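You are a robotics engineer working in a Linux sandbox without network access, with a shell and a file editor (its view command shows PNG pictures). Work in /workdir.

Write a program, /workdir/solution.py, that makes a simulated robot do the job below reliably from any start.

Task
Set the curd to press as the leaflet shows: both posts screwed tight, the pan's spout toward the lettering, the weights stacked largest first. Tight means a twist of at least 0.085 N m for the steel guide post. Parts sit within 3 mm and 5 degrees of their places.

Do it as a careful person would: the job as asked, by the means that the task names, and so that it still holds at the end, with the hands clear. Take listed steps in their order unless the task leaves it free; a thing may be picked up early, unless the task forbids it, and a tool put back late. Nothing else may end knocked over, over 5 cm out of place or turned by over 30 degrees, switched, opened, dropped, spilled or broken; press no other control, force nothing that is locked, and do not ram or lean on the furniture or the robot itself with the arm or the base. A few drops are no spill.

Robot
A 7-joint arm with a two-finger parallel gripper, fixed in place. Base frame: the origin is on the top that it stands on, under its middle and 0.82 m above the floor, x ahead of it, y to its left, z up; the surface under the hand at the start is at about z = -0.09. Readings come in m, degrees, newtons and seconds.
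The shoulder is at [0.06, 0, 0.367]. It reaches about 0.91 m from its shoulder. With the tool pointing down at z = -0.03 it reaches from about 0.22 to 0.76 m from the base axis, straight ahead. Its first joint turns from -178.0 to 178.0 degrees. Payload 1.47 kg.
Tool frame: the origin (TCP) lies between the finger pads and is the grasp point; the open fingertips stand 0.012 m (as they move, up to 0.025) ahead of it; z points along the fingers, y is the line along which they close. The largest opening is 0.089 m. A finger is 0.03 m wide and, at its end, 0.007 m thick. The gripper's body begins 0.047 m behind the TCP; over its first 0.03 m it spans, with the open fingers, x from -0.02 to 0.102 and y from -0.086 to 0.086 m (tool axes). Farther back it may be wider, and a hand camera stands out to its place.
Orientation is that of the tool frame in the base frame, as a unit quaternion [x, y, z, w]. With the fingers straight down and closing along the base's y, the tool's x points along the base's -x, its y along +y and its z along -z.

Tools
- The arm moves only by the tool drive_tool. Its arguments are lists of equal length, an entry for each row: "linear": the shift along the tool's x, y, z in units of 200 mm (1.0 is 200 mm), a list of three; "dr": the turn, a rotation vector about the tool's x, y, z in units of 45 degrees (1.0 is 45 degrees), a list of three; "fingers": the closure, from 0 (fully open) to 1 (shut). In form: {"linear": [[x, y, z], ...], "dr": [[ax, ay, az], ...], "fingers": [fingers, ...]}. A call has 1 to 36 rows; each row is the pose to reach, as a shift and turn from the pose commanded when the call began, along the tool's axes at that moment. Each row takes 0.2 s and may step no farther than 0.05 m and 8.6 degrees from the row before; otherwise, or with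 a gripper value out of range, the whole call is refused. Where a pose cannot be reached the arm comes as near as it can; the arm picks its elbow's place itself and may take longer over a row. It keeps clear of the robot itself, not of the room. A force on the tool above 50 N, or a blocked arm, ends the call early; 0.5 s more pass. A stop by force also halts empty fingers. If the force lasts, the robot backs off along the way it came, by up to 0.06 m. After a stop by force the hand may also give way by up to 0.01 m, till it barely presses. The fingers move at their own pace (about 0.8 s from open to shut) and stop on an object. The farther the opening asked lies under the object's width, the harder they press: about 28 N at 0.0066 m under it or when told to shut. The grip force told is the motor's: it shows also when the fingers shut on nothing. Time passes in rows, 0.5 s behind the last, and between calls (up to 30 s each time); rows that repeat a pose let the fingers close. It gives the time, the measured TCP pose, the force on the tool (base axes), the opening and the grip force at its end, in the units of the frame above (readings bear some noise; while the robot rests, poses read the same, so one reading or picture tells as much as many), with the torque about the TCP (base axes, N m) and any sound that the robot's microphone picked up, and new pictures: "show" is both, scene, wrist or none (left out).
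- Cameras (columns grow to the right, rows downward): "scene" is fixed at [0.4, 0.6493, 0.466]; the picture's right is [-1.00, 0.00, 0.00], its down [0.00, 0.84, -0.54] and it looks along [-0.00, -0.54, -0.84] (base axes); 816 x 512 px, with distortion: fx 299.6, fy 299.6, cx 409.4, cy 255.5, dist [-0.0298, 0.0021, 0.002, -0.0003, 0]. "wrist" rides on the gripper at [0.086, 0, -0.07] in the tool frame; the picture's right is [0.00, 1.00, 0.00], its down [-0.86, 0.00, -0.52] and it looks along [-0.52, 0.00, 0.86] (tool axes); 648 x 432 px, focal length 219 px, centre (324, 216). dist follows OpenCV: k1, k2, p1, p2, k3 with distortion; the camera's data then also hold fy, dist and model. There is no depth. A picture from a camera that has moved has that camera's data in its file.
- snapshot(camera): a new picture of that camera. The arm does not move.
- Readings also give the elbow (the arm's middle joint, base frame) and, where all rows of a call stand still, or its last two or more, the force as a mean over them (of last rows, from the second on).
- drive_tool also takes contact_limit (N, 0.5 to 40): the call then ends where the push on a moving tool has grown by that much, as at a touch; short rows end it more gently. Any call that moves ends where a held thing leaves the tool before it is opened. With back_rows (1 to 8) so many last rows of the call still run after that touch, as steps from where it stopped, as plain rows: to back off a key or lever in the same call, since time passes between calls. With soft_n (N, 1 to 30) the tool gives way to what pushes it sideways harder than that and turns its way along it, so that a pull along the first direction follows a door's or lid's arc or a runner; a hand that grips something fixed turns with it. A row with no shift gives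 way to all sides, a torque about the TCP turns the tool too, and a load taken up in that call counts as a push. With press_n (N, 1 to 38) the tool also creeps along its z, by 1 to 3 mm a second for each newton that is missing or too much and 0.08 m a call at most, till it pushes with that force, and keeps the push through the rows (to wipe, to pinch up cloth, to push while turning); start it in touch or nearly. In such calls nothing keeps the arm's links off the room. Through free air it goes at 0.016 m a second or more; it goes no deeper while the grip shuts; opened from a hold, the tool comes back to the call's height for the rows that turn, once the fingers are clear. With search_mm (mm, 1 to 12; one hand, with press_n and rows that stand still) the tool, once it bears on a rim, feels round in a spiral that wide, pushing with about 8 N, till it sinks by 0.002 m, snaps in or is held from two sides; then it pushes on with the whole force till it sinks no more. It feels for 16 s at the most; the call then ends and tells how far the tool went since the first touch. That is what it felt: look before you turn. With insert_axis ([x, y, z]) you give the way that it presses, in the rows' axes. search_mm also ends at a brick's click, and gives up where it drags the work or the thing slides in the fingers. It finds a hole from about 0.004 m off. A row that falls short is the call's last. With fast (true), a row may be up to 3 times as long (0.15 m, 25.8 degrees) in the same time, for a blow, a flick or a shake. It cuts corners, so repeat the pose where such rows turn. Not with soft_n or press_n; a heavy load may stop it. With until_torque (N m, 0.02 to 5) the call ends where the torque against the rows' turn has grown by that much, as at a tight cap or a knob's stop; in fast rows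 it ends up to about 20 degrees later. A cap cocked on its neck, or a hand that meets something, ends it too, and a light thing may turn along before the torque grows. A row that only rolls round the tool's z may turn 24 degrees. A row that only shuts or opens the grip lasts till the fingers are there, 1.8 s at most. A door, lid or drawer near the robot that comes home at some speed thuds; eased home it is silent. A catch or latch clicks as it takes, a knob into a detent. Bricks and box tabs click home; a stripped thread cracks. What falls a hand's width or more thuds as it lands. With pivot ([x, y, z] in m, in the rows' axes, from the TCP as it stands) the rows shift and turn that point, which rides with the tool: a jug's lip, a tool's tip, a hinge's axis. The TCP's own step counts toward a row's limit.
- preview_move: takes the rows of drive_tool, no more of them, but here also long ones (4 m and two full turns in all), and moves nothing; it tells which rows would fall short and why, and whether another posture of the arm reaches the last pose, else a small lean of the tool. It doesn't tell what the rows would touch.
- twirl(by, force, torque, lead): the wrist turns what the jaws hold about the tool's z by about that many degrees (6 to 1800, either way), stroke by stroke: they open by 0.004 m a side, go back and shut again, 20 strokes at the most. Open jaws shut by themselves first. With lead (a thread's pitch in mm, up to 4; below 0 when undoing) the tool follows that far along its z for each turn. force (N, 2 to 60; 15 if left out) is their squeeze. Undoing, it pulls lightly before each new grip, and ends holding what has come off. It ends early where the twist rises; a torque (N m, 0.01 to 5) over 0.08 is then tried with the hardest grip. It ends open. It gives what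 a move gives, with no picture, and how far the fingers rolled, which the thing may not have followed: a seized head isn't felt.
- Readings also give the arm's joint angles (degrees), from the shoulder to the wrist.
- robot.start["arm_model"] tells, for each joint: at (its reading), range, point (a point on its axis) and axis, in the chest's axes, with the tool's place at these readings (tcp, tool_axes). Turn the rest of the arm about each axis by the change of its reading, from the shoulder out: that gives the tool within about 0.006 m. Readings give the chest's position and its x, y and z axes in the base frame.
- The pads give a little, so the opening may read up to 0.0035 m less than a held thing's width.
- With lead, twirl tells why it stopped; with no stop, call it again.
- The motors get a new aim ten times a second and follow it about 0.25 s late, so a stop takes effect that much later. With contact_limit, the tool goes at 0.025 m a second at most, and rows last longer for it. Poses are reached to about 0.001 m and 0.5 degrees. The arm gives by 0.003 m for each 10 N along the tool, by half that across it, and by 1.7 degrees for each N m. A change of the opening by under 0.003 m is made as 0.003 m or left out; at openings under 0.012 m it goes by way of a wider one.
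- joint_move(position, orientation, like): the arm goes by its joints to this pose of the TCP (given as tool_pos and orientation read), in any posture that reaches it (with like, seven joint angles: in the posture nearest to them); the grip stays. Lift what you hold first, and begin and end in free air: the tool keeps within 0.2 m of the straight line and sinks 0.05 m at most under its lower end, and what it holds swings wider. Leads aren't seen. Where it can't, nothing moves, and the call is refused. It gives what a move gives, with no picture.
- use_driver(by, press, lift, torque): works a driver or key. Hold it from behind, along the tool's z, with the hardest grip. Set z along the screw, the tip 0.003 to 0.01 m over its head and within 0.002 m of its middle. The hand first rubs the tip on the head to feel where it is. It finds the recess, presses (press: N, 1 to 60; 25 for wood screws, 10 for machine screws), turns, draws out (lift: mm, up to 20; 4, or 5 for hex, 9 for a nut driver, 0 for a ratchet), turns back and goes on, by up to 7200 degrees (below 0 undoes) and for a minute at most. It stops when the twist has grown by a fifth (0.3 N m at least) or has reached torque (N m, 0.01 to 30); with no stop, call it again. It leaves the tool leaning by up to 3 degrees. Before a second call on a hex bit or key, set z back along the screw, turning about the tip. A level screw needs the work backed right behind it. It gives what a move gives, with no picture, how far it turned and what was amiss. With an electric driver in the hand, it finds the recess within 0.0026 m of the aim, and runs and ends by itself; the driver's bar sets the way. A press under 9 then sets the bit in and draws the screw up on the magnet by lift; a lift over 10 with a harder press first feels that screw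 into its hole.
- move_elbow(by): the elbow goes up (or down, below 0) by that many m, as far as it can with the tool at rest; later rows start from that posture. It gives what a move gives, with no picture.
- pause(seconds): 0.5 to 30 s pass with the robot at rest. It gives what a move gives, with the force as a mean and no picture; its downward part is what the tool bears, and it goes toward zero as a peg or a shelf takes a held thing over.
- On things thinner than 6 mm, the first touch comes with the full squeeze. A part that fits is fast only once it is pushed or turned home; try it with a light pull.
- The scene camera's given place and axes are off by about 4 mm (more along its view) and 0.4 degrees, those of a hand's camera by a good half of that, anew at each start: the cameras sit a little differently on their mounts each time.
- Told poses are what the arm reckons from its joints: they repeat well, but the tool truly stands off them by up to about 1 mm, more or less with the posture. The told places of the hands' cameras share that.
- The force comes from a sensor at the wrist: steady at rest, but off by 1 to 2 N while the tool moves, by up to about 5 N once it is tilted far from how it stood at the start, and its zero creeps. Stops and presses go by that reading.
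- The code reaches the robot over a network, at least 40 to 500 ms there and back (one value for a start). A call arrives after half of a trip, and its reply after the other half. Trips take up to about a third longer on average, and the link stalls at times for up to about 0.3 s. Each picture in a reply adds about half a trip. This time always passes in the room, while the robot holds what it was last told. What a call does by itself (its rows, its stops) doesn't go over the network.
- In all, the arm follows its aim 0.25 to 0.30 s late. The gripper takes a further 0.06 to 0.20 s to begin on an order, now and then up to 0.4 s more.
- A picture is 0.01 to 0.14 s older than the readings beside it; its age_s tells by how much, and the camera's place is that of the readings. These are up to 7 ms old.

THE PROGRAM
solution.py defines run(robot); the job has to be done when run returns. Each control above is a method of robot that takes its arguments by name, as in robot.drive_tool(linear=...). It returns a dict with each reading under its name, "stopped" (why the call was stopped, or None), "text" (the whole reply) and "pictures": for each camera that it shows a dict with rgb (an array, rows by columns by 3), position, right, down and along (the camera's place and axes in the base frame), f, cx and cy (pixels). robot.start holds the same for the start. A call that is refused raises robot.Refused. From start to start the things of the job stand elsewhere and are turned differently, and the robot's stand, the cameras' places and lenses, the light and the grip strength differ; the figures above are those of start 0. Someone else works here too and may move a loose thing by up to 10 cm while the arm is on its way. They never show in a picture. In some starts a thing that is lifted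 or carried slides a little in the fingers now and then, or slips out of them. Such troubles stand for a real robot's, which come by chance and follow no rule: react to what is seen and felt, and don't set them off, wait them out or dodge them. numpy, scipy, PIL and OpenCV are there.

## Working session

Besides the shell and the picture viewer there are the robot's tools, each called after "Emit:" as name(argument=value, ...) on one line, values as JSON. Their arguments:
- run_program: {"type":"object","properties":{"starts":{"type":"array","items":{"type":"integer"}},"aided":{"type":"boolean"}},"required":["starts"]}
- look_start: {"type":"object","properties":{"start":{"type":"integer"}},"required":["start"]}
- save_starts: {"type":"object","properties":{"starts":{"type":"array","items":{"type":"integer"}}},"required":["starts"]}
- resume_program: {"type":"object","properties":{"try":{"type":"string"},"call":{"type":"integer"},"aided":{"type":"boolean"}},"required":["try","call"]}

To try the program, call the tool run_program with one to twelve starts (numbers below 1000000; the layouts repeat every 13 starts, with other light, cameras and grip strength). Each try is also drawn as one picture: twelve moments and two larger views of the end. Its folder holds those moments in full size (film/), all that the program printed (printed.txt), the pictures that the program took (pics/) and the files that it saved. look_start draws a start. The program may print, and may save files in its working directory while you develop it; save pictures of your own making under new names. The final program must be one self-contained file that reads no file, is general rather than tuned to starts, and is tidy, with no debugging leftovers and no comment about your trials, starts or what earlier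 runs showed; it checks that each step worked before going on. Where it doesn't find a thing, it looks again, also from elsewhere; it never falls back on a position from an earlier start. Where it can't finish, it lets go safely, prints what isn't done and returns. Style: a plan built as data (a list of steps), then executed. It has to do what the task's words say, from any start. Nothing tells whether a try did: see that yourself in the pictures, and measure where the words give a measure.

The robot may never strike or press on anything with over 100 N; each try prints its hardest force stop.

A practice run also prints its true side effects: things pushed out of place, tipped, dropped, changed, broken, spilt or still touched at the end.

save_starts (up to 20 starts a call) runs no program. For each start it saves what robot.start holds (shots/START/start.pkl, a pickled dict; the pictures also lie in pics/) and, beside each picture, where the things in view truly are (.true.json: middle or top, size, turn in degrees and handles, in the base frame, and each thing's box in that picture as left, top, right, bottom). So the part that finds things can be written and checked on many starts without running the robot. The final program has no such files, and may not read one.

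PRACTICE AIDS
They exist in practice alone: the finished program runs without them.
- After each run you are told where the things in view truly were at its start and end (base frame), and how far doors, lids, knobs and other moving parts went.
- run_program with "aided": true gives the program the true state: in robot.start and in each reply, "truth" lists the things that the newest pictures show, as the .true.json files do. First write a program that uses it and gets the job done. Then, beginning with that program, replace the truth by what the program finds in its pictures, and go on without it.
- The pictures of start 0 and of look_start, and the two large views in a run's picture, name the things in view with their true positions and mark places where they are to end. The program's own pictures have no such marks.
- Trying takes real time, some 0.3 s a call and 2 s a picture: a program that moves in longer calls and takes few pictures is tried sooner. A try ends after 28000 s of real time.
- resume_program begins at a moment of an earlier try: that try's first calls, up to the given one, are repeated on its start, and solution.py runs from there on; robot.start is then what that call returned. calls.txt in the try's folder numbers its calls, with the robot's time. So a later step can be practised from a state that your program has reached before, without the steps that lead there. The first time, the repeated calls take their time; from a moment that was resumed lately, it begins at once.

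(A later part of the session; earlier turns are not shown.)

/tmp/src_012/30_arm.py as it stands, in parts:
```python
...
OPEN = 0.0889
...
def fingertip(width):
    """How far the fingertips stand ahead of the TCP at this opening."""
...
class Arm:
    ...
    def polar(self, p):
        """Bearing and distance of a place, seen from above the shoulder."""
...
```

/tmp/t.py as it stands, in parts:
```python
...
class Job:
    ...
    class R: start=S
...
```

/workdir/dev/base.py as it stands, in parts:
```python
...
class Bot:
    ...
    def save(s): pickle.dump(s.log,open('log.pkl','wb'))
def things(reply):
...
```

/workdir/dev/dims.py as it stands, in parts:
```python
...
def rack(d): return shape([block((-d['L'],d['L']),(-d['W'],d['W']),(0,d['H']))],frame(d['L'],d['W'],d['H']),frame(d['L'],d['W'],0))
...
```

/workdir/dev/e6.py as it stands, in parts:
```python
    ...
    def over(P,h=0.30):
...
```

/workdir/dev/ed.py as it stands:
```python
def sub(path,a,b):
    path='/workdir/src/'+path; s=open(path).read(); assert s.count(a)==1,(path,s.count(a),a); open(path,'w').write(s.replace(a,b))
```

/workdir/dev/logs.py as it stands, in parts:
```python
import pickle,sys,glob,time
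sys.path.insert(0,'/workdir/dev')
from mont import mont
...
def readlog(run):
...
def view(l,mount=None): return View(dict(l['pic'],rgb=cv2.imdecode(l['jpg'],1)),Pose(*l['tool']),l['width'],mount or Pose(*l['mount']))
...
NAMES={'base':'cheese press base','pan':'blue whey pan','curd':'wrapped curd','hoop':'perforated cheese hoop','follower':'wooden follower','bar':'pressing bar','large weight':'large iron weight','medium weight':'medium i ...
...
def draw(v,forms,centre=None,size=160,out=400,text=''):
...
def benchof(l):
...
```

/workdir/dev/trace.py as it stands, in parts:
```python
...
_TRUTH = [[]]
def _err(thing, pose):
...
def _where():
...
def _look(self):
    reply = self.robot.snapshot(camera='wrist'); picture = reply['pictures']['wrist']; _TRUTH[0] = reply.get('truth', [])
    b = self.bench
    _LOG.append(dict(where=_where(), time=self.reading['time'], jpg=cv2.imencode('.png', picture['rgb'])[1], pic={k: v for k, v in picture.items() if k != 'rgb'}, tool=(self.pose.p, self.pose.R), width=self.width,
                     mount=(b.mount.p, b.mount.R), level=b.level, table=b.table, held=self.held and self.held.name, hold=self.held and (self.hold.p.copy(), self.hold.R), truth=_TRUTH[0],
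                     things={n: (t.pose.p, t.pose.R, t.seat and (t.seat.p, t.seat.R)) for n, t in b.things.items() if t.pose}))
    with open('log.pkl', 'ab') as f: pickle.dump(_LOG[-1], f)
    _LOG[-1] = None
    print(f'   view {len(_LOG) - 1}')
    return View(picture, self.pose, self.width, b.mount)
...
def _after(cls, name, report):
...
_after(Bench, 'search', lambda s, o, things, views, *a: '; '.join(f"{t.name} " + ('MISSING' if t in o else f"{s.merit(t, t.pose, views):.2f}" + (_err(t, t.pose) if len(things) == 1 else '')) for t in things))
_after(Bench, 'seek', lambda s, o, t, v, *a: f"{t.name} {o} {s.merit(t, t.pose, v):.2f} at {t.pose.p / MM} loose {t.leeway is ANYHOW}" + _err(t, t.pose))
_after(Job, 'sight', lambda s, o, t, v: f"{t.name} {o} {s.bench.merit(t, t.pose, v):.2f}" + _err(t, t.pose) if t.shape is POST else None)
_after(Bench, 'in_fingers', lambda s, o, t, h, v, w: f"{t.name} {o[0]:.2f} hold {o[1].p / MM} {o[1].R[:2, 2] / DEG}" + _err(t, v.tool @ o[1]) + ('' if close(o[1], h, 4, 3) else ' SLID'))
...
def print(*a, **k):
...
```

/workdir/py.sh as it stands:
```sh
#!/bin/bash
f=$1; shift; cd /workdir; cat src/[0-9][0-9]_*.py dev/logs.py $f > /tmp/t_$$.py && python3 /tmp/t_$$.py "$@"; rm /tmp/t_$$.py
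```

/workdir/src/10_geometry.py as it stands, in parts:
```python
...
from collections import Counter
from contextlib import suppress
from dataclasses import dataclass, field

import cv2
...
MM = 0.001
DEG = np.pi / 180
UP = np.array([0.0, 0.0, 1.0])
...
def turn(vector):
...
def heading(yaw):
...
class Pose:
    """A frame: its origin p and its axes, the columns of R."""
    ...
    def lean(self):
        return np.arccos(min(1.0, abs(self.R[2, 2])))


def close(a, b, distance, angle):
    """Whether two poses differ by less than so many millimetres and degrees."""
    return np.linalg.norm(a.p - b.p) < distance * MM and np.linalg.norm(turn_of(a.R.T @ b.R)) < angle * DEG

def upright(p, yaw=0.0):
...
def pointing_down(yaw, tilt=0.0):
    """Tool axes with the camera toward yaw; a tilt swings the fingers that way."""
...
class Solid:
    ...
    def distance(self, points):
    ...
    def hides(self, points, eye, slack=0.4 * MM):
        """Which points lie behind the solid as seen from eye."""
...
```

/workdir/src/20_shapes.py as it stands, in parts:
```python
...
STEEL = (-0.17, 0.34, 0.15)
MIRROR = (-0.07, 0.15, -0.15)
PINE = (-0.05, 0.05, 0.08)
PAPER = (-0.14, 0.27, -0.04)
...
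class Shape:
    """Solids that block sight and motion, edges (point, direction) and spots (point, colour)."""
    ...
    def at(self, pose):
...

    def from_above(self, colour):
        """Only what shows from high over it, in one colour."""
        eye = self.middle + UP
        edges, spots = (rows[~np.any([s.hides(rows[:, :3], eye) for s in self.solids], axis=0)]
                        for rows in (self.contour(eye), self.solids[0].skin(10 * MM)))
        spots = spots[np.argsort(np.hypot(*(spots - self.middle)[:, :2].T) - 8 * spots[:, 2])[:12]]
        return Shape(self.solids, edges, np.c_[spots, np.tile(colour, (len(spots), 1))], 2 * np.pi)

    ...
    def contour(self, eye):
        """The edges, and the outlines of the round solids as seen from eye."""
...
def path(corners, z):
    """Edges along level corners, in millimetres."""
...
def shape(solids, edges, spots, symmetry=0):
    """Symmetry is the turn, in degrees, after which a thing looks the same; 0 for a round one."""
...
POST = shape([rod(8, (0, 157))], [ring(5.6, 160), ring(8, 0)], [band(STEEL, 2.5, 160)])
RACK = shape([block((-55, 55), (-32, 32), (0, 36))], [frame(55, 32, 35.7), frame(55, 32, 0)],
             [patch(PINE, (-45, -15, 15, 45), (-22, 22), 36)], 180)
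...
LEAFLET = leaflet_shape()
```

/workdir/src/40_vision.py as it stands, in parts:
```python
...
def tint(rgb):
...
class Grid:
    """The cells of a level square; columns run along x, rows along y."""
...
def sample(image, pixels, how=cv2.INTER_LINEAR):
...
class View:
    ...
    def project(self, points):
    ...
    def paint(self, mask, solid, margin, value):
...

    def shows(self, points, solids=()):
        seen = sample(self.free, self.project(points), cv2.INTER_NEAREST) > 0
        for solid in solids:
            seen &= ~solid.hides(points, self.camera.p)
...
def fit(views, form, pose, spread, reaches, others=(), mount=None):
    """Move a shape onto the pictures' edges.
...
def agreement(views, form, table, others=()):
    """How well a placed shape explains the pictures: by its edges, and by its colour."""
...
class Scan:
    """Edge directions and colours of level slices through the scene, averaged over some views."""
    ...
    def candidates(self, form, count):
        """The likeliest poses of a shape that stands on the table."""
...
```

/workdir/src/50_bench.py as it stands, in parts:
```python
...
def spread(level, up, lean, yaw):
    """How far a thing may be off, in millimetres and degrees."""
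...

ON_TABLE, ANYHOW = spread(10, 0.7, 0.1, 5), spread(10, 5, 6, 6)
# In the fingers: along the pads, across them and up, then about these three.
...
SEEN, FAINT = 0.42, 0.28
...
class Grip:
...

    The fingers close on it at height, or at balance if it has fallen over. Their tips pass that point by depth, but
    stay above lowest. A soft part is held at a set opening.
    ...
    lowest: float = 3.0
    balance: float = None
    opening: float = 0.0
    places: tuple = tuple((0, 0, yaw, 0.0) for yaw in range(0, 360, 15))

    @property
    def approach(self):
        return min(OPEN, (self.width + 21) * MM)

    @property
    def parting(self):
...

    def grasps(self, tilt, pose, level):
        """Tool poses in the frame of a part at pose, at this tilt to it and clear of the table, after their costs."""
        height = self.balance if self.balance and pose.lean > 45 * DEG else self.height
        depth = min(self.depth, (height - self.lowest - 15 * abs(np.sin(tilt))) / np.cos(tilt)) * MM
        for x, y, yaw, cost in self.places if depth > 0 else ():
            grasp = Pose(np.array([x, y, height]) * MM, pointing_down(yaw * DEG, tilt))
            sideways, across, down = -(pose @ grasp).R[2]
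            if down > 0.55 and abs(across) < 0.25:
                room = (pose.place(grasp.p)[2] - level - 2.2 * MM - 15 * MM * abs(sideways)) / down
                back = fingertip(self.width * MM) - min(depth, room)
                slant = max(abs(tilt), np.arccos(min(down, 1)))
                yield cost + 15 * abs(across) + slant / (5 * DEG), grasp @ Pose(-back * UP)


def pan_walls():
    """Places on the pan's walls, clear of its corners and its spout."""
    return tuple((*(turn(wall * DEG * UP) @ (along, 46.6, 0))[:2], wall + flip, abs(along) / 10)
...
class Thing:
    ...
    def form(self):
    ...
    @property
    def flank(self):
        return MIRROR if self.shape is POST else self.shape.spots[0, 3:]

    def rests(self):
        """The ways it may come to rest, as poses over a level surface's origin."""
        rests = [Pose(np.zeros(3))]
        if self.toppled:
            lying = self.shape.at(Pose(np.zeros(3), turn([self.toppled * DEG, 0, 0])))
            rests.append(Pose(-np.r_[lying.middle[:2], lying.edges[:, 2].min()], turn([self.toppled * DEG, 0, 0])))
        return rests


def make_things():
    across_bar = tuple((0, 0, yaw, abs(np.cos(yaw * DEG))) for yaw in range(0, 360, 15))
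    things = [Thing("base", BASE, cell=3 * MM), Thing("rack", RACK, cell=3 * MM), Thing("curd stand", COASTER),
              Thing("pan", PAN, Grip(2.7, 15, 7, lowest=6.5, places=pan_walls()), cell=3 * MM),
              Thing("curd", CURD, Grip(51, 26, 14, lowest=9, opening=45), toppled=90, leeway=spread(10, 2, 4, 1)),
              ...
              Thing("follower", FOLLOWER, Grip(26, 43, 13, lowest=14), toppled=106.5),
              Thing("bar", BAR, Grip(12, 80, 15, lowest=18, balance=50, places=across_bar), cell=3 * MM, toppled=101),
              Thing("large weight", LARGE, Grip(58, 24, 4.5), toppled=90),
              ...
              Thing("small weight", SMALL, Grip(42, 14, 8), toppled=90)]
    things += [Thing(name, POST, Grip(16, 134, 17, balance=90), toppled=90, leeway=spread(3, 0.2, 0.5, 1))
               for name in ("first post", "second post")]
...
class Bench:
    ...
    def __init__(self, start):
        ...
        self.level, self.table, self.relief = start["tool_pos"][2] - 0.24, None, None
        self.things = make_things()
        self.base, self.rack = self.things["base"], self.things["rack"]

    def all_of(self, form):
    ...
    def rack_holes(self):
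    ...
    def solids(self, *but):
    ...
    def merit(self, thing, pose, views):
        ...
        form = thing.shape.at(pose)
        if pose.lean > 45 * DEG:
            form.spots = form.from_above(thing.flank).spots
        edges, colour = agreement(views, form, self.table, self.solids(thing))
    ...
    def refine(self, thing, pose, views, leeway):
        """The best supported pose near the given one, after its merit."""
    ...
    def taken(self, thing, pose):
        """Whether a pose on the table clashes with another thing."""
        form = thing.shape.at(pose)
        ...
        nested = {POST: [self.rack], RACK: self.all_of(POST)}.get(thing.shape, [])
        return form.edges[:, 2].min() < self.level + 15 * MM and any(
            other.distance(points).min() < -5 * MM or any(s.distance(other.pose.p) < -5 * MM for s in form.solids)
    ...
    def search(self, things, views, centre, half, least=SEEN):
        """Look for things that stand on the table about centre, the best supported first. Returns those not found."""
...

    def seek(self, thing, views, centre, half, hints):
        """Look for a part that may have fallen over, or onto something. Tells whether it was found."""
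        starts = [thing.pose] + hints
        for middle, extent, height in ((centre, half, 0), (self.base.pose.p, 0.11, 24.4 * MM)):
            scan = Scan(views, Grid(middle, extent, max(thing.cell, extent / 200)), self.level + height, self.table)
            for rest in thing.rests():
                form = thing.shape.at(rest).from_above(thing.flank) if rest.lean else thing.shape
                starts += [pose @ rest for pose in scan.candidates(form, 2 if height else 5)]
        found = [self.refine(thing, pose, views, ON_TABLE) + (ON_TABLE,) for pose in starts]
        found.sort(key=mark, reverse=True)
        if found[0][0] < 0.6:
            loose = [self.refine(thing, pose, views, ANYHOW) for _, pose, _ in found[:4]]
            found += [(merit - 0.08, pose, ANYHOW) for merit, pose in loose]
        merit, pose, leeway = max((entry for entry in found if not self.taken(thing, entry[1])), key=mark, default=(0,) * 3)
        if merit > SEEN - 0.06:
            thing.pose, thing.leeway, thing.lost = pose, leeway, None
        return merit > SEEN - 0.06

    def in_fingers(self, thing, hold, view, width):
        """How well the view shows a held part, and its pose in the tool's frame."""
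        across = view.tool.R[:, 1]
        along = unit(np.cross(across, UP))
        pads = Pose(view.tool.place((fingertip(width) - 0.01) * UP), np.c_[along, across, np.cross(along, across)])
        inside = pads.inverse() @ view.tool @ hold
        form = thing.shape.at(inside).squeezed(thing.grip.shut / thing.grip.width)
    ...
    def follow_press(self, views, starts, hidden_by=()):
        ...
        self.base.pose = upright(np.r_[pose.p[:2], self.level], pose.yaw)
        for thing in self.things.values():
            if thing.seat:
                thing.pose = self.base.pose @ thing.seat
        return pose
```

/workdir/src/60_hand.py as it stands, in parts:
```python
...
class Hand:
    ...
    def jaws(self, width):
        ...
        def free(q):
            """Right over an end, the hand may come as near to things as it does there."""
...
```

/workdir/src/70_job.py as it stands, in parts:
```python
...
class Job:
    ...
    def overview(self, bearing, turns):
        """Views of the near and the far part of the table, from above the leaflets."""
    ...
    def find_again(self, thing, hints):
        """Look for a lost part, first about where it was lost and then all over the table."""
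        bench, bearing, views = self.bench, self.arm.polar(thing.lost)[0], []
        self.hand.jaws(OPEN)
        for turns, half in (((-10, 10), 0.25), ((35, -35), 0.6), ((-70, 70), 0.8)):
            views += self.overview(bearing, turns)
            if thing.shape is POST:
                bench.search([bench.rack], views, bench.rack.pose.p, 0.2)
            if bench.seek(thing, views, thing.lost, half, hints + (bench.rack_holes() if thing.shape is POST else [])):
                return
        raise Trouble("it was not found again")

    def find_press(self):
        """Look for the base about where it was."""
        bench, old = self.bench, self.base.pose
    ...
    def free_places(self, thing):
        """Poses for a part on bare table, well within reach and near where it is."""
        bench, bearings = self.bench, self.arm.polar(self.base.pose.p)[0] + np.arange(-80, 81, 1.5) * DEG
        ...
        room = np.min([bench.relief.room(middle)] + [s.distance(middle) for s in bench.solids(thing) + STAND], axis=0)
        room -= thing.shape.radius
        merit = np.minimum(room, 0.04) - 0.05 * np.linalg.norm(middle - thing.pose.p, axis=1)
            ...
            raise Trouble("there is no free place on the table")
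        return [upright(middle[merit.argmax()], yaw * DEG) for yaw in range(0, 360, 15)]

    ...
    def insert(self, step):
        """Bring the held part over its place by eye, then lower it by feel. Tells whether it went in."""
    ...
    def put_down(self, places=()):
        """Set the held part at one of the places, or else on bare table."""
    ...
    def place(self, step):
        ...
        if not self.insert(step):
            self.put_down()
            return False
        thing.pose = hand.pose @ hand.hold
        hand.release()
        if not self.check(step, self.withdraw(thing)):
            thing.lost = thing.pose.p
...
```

View /tmp/a.png

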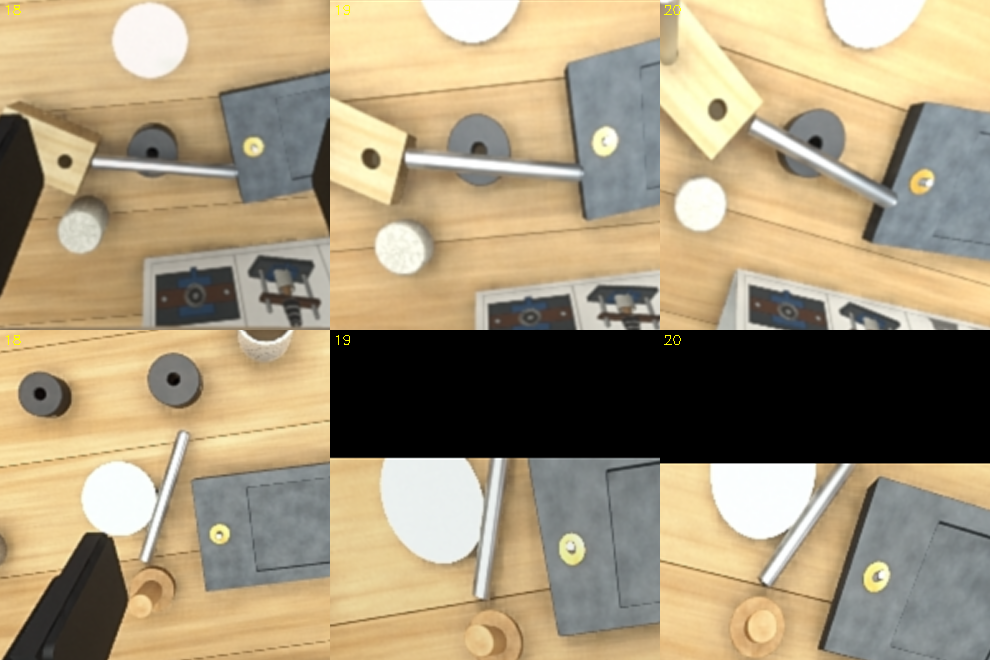

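```bash
cd /workdir && cat > /tmp/a.py <<'EOF'
ims=[]
L=readlog('013_start28')
for i in (22,23,24,25):
    l=L[i]; v=view(l); P=Pose(*l['things']['first post'][:2]) if not l['held'] else v.tool@Pose(*L[26]['hold'])
    ims.append(draw(v,[],P.place([0,0,0.0]),50,250,'%d foot'%i))
l=L[22]; v=view(l); P=Pose(*l['things']['first post'][:2]); ims.append(draw(v,[],P.place([0,0,0.16]),50,250,'top'))
for run,ids in (('014_start29',(19,20)),('014_start36',(18,))):
    L=readlog(run); t=min([t for t in L[18]['truth'] if t['name']==NAMES['first post']],key=lambda t:t['centre'][2])
    for i in ids:
        l=L[i]; v=view(l); c=np.array(t['centre']); 
        best=max(((agreement([v],POST.at(Pose(c-0.08*heading(a*DEG),turn(a*DEG*UP)@turn([0,np.pi/2,0]))),l['table'])[0],a) for a in range(0,180)))
        a=best[1]*DEG; print(run,i,best,t['yaw'])
        for s in (-1,1): ims.append(draw(v,[],c+s*0.08*heading(a),50,250,'%d %d'%(i,s)))
        for off in range(-12,13,3):
            p=c+np.linspace(-.06,.06,13)[:,None]*heading(a)+off*MM*heading(a+np.pi/2)+UP*MM*np.sqrt(max(64-off**2,0))
            print('  ',off,np.median(tint(sample(v.image,v.project(p)))-l['table'],0),end='')
        print()
ims.append(ims[-1]*0)
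from PIL import Image
Image.fromarray(np.vstack([np.hstack(ims[k:k+4]) for k in (0,4,8)])).save('/tmp/a.png')
EOF
./py.sh /tmp/a.py
```

```text
014_start29 19 (np.float64(0.43213910815076345), 81) -10.0
   -12 [-0.    0.03 -0.3 ]   -9 [-0.02  0.09 -0.34]   -6 [-0.09  0.21 -0.43]   -3 [-0.14  0.29 -0.02]   0 [-0.14  0.3   0.2 ]   3 [-0.15  0.3   0.09]   6 [-0.1   0.23 -0.41]   9 [-0.01  0.07 -0.47]   12 [ 0.01  0.01 -0.45]
014_start29 20 (np.float64(0.5726595070543501), 80) -10.0
   -12 [-0.02  0.08 -0.43]   -9 [-0.04  0.12 -0.48]   -6 [-0.11  0.24 -0.54]   -3 [-0.15  0.3  -0.04]   0 [-0.14  0.3   0.2 ]   3 [-0.15  0.29 -0.04]   6 [-0.08  0.19 -0.31]   9 [ 0.02  0.02 -0.46]   12 [ 0.02 -0.03 -0.43]
014_start36 18 (np.float64(0.6333007785342691), 19) -71.0
   -12 [ 0.02  0.01 -0.39]   -9 [ 0.    0.05 -0.43]   -6 [-0.09  0.24 -0.44]   -3 [-0.14  0.32  0.05]   0 [-0.15  0.33  0.16]   3 [-0.13  0.29 -0.08]   6 [-0.06  0.17 -0.35]   9 [-0.03  0.12 -0.27]   12 [ 0.    0.05 -0.13]
```

View /tmp/a.png

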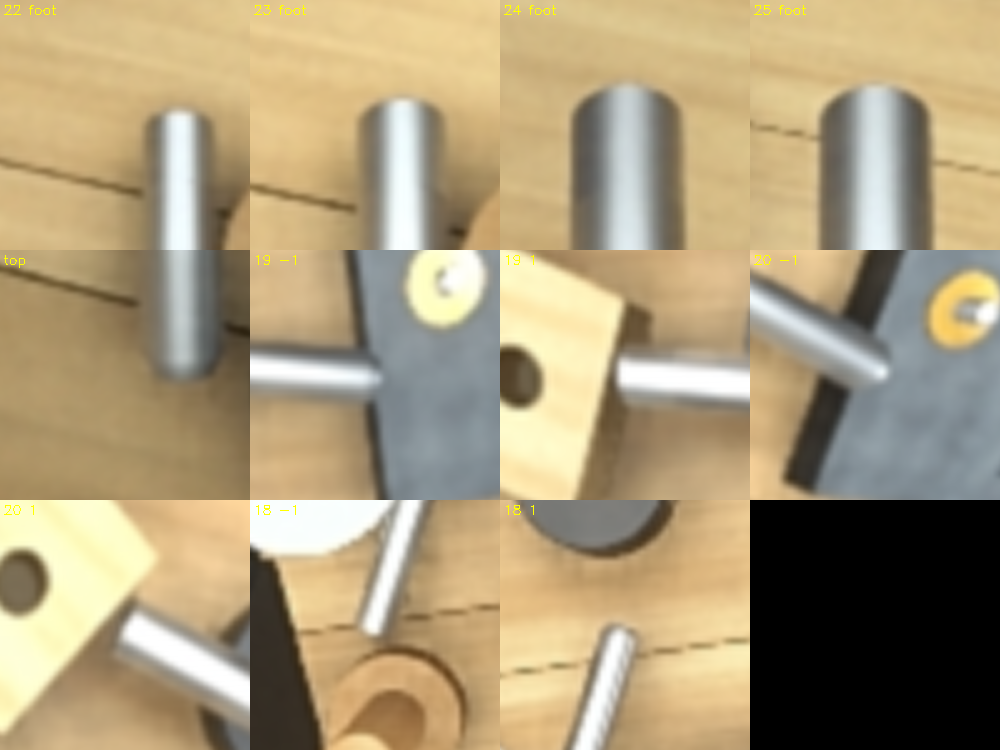

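```bash
cd /workdir && python3 - <<'EOF'
import sys; sys.path.insert(0,'/workdir/dev')
from ed import sub
S='20_shapes.py'; B='50_bench.py'; J='70_job.py'; V='40_vision.py'
sub(S,"MIRROR = (-0.07, 0.15, -0.15)\n","")
s=open('/workdir/src/'+S).read(); a=s.index("    def from_above"); b=s.index("    @property\n    def radius")
sub(S,s[a:b],'''    def flank(self):
        """Spots along the top of its first solid, for when it lies on its side."""
        body = self.solids[0]
        spine = body.pose.place(np.linspace(-0.8, 0.8, 9)[:, None] * body.half * np.eye(3)[2 * body.round]) + 0.1 * UP
        for _ in range(4):
            spine -= body.distance(spine)[:, None] * UP
        return np.c_[spine, np.tile(self.spots[0, 3:], (len(spine), 1))]

    def from_above(self):
        """What shows of it from high above while it lies on its side."""
        eye = self.middle + UP
        edges = self.contour(eye)
        hidden = np.any([s.hides(edges[:, :3], eye) for s in self.solids], axis=0)
        return Shape(self.solids, edges[~hidden], self.flank(), 2 * np.pi)

''')
sub(B,'''    @property
    def flank(self):
        return MIRROR if self.shape is POST else self.shape.spots[0, 3:]

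''','')
sub(B,"form.spots = form.from_above(thing.flank).spots","form.spots = form.flank()")
sub(B,"if pose.lean > 45 * DEG:\n            form.spots","if pose.fallen:\n            form.spots")
sub('10_geometry.py','''        return np.arccos(min(1.0, abs(self.R[2, 2])))
''','''        return np.arccos(min(1.0, abs(self.R[2, 2])))

    @property
    def fallen(self):
        return self.lean > 45 * DEG
''')
sub('10_geometry.py','from contextlib import suppress\n','from contextlib import suppress\nfrom copy import copy\n')
sub(V,'''    def shows(self, points, solids=()):''','''    def without(self, solids):
        """The same view with these solids masked out."""
        view = copy(self)
        view.free = self.free.copy()
        for solid in solids:
            self.paint(view.free, solid, 6 * MM, 0)
        return view

    def shows(self, points, solids=()):''')
s=open('/workdir/src/'+B).read(); a=s.index("    def seek("); b=s.index("    def in_fingers(")
sub(B,s[a:b],'''    def seek(self, thing, views, centre, half, hints):
        """Look for a part that may have fallen over, or onto something. Returns its merit, pose and leeway.

        What the first views already showed at a place does not count.
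        """
        views = [view.without(s for t in self.all_of(LEAFLET) if t.pose for s in t.form.solids) for view in views]
        grid, starts = Grid(centre, half, max(thing.cell, half / 200)), [(pose, ON_TABLE) for pose in [thing.pose] + hints]
        for height in np.array([0, 12, 24, 34]) * MM:
            scan = Scan(views, grid, self.level + height, self.table)
            for rest in thing.rests():
                poses = scan.candidates(thing.shape.at(rest).from_above() if rest.fallen else thing.shape, 3 if height else 8)
                starts += [(pose @ rest, PROPPED if height else ON_TABLE) for pose in poses]

        def tried(start, leeway):
            merit, pose = self.refine(thing, start, views, leeway)
            old = 1 if self.taken(thing, pose) else max(0, self.merit(thing, pose, self.first_views))
            return merit - old - 0.06 * (leeway is not ON_TABLE), pose, leeway

        found = sorted((tried(*start) for start in starts), key=mark, reverse=True)
        if found[0][0] < 0.6:
            found += [tried(pose, ANYHOW) for _, pose, _ in found[:4]]
        return max(found, key=mark)

''')
sub(B,"ON_TABLE, ANYHOW = spread(10, 0.7, 0.1, 5), spread(10, 5, 6, 6)","ON_TABLE, PROPPED, ANYHOW = spread(10, 0.7, 0.1, 5), spread(10, 5, 3, 5), spread(10, 5, 6, 6)")
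sub(B,'''        self.things = make_things()
''','''        self.things, self.first_views = make_things(), []
''')
sub(B,'''        """Whether a pose on the table clashes with another thing."""''','''        """Whether a pose sinks into the table or, down on it, clashes with another thing."""''')
sub(B,'''        return form.edges[:, 2].min() < self.level + 15 * MM and any(''','''        foot = form.edges[:, 2].min() - self.level
        return foot < -5 * MM or foot < 15 * MM and any(''')
# grips
sub(B,"The fingers close on it at height, or at balance if it has fallen over.","The fingers close on it at height or, if it has fallen over, at one of the spare heights.")
sub(B,"    balance: float = None\n","    spare: tuple = ()\n")
s=open('/workdir/src/'+B).read(); a=s.index("    def grasps("); b=s.index("def pan_walls")
sub(B,s[a:b],'''    def grasps(self, tilt, pose, level):
        """Tool poses in the frame of a part at pose, at this tilt to it and clear of what it rests on, after their costs."""
        for rank, height in enumerate(pose.fallen and self.spare or [self.height]):
            depth = min(self.depth, (height - self.lowest - 15 * abs(np.sin(tilt))) / np.cos(tilt)) * MM
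            for x, y, yaw, cost in self.places if depth > 0 else ():
                grasp = Pose(np.array([x, y, height]) * MM, pointing_down(yaw * DEG, tilt))
                sideways, across, down = -(pose @ grasp).R[2]
                if down > 0.55 and abs(across) < 0.25:
                    below = pose.place(grasp.p)[2] - level
                    below = min(below, max(self.width / 2, 10) * MM) if pose.fallen else below
                    back = fingertip(self.width * MM) - min(depth, (below - 2.2 * MM - 15 * MM * abs(sideways)) / down)
                    slant = max(abs(tilt), np.arccos(min(down, 1)))
                    yield cost + 2 * rank + 15 * abs(across) + slant / (5 * DEG), grasp @ Pose(-back * UP)


''')
sub(B,"balance=50,","spare=(50, 70),")
sub(B,"balance=90)","spare=(88, 112, 62))")
sub(J,'''        bench, bearing, views = self.bench, self.arm.polar(thing.lost)[0], []
        self.hand.jaws(OPEN)
        for turns, half in (((-10, 10), 0.25), ((35, -35), 0.6), ((-70, 70), 0.8)):
            views += self.overview(bearing, turns)
            if thing.shape is POST:
                bench.search([bench.rack], views, bench.rack.pose.p, 0.2)
            if bench.seek(thing, views, thing.lost, half, hints + (bench.rack_holes() if thing.shape is POST else [])):
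                return
''','''        bench, bearing, views = self.bench, self.arm.polar(thing.lost)[0], []
        self.hand.jaws(OPEN)
        for turns, half, least in (((-10, 10), 0.28, 0.45), ((32, -32), 0.6, SEEN), ((-65, 65), 0.8, FAINT)):
            views += self.overview(bearing, turns)
            if thing.shape is POST:
                bench.search([bench.rack], views, bench.rack.pose.p, 0.2)
                hints = hints[:1] + bench.rack_holes()
            merit, pose, leeway = bench.seek(thing, views, thing.lost, half, hints)
            if merit > least:
                thing.pose, thing.leeway, thing.lost = pose, leeway, None
                return
''')
sub(J,'''        for thing in self.things.values():
            if thing.grip:
                thing.pose = fit(views, thing.shape, thing.pose, thing.leeway, (3, 2, 2), self.bench.solids(thing))
''','''        parts = [thing for thing in self.things.values() if thing.grip]
        for part in parts:
            part.pose = fit(views, part.shape, part.pose, part.leeway, (3, 2, 2), self.bench.solids(part))
        self.bench.first_views = [view.without(s for part in parts for s in part.form.solids) for view in views]
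''')
sub(J,'''        """Poses for a part on bare table, well within reach and near where it is."""''','''        """Poses for a part on bare table, well within reach and near where it is. A fallen post stays lying."""
        rest = thing.rests()[thing.shape is POST and thing.pose.fallen]''')
sub(J,"room -= thing.shape.radius","room -= thing.shape.at(rest).radius")
sub(J,"return [upright(middle[merit.argmax()], yaw * DEG) for yaw in range(0, 360, 15)]","""rolls = [rest @ upright(np.zeros(3), roll * DEG) for roll in range(0, 360, 15 if rest.fallen else 360)]
        return [upright(middle[merit.argmax()], yaw * DEG) @ pose for yaw in range(0, 360, 15) for pose in rolls]""")
sub(J,'''            self.put_down()
            return False
        thing.pose = hand''','''            self.put_down()
            if thing.shape is POST and thing.pose.fallen:
                thing.pose = thing.pose @ END_FOR_END
            return False
        thing.pose = hand''')
sub(S,"RACK = shape(","END_FOR_END = Pose(0.16 * UP, turn([np.pi, 0, 0]))\nRACK = shape(")
sub('10_geometry.py',"return self.lean > 45 * DEG","return bool(self.lean > 45 * DEG)")
s=open('/workdir/dev/trace.py').read(); a=s.index("_after(Bench, 'seek'"); b=s.index("_after(Job, 'sight'")
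s=s[:a]+'''_after(Bench, 'seek', lambda s, o, t, v, *a: f"{t.name} {len(v)} views {o[0]:.2f} at {o[1].p / MM} leeway {o[2][4] / DEG:.0f}" + _err(t, o[1]))\n'''+s[b:]
s=s.replace("_TRUTH[0] = reply.get('truth', [])","_new = reply.get('truth', []); _TRUTH[0] = _new + [t for t in _TRUTH[0] if 'overview' in _where() and t['name'] not in [n['name'] for n in _new]]")
s=s.replace("things={n:","lost={n: t.lost for n, t in b.things.items() if t.lost is not None}, things={n:")
open('/workdir/dev/trace.py','w').write(s)
EOF
cat > dev/t_seek.py <<'EOF'
# replay every find_again of the given runs
def episodes(run):
    L=readlog(run); first=[i for i,l in enumerate(L) if 'overview' in l['where']][:6]
    k=[i for i,l in enumerate(L) if 'reach_for' in l['where']][0]; m=Pose(*L[k]['mount']); B0=benchof(L[k])
    old=[view(L[i],m).without(s for t in B0.things.values() if t.grip for s in t.form.solids) for i in first]
    i=k
    while i<len(L):
        j=i
        while j<len(L) and 'overview' in L[j]['where']: j+=1
        if j>i and L[i].get('lost',1): yield L,list(range(i,j)),old
        i=j+1
def truth_of(L,ids,name,B):
    c={tuple(t['centre']):t for i in ids for t in L[i]['truth'] if t['name']==NAMES[name]}.values()
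    if 'post' in name:
        o=[t for t in B.all_of(POST) if t.name!=name][0].pose.place([0,0,.08]); c=[t for t in c if np.linalg.norm(t['centre']-o)>0.01]
    return list(c)[-1] if c else None
def middle(th,P): return P.place([0,-0.013 if th.name=='pan' else 0,th.shape.edges[:,2].max()/2])
if __name__=='__main__' and sys.argv[1:]:
  for pat in sys.argv[1:]:
    for d in sorted(glob.glob('/workdir/runs/'+pat)):
      run=d.split('/')[-1]
      for L,ids,old in episodes(run):
        B=benchof(L[ids[0]]); B.first_views=old
        lost=L[ids[0]].get('lost') or {'first post':L[ids[0]-1]['tool'][0]}
        for n,p in lost.items(): B.things[n].lost=p
        name=list(lost)[-1] if 'now' not in L[ids[0]] else L[ids[0]]['now']; th=B.things[name]; T=truth_of(L,ids[:4],name,B); t0=time.time()
        e,P,lw=B.seek(th,[view(L[i]) for i in ids[:4]],th.lost,0.28,B.rack_holes() if th.shape is POST else [])
        err=np.linalg.norm(middle(th,P)-T['centre'])/MM if T else -1
        print(run,ids[0],name,'%.2f'%e,'err %.0f'%err,'lean %.0f/%s'%(P.lean/DEG,T and T['tilt']),'h',T and round((T['foot_top_z'][0]-B.level)/MM),'lw %.0f'%(lw[4]/DEG),'dist %.0f'%(np.hypot(*(th.lost-T['centre'])[:2])/MM if T else -1),'%.0fs'%(time.time()-t0),'' if 0<=err<6 else '<<<<',flush=True)
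EOF
OMP_NUM_THREADS=1 ./py.sh dev/t_seek.py 014_start29 014_start36 014_start31 014_start33
```

```text
014_start29 18 first post 0.51 err 181 lean 1/90 h 25 lw 6 dist 110 17s <<<<
014_start36 18 first post 0.43 err 15 lean 90/90 h -1 lw 0 dist 246 21s <<<<
014_start31 18 first post 0.69 err 0 lean 0/0 h 0 lw 0 dist 109 8s 
014_start33 18 first post 0.75 err 1 lean 0/0 h 0 lw 0 dist 82 11s 
```

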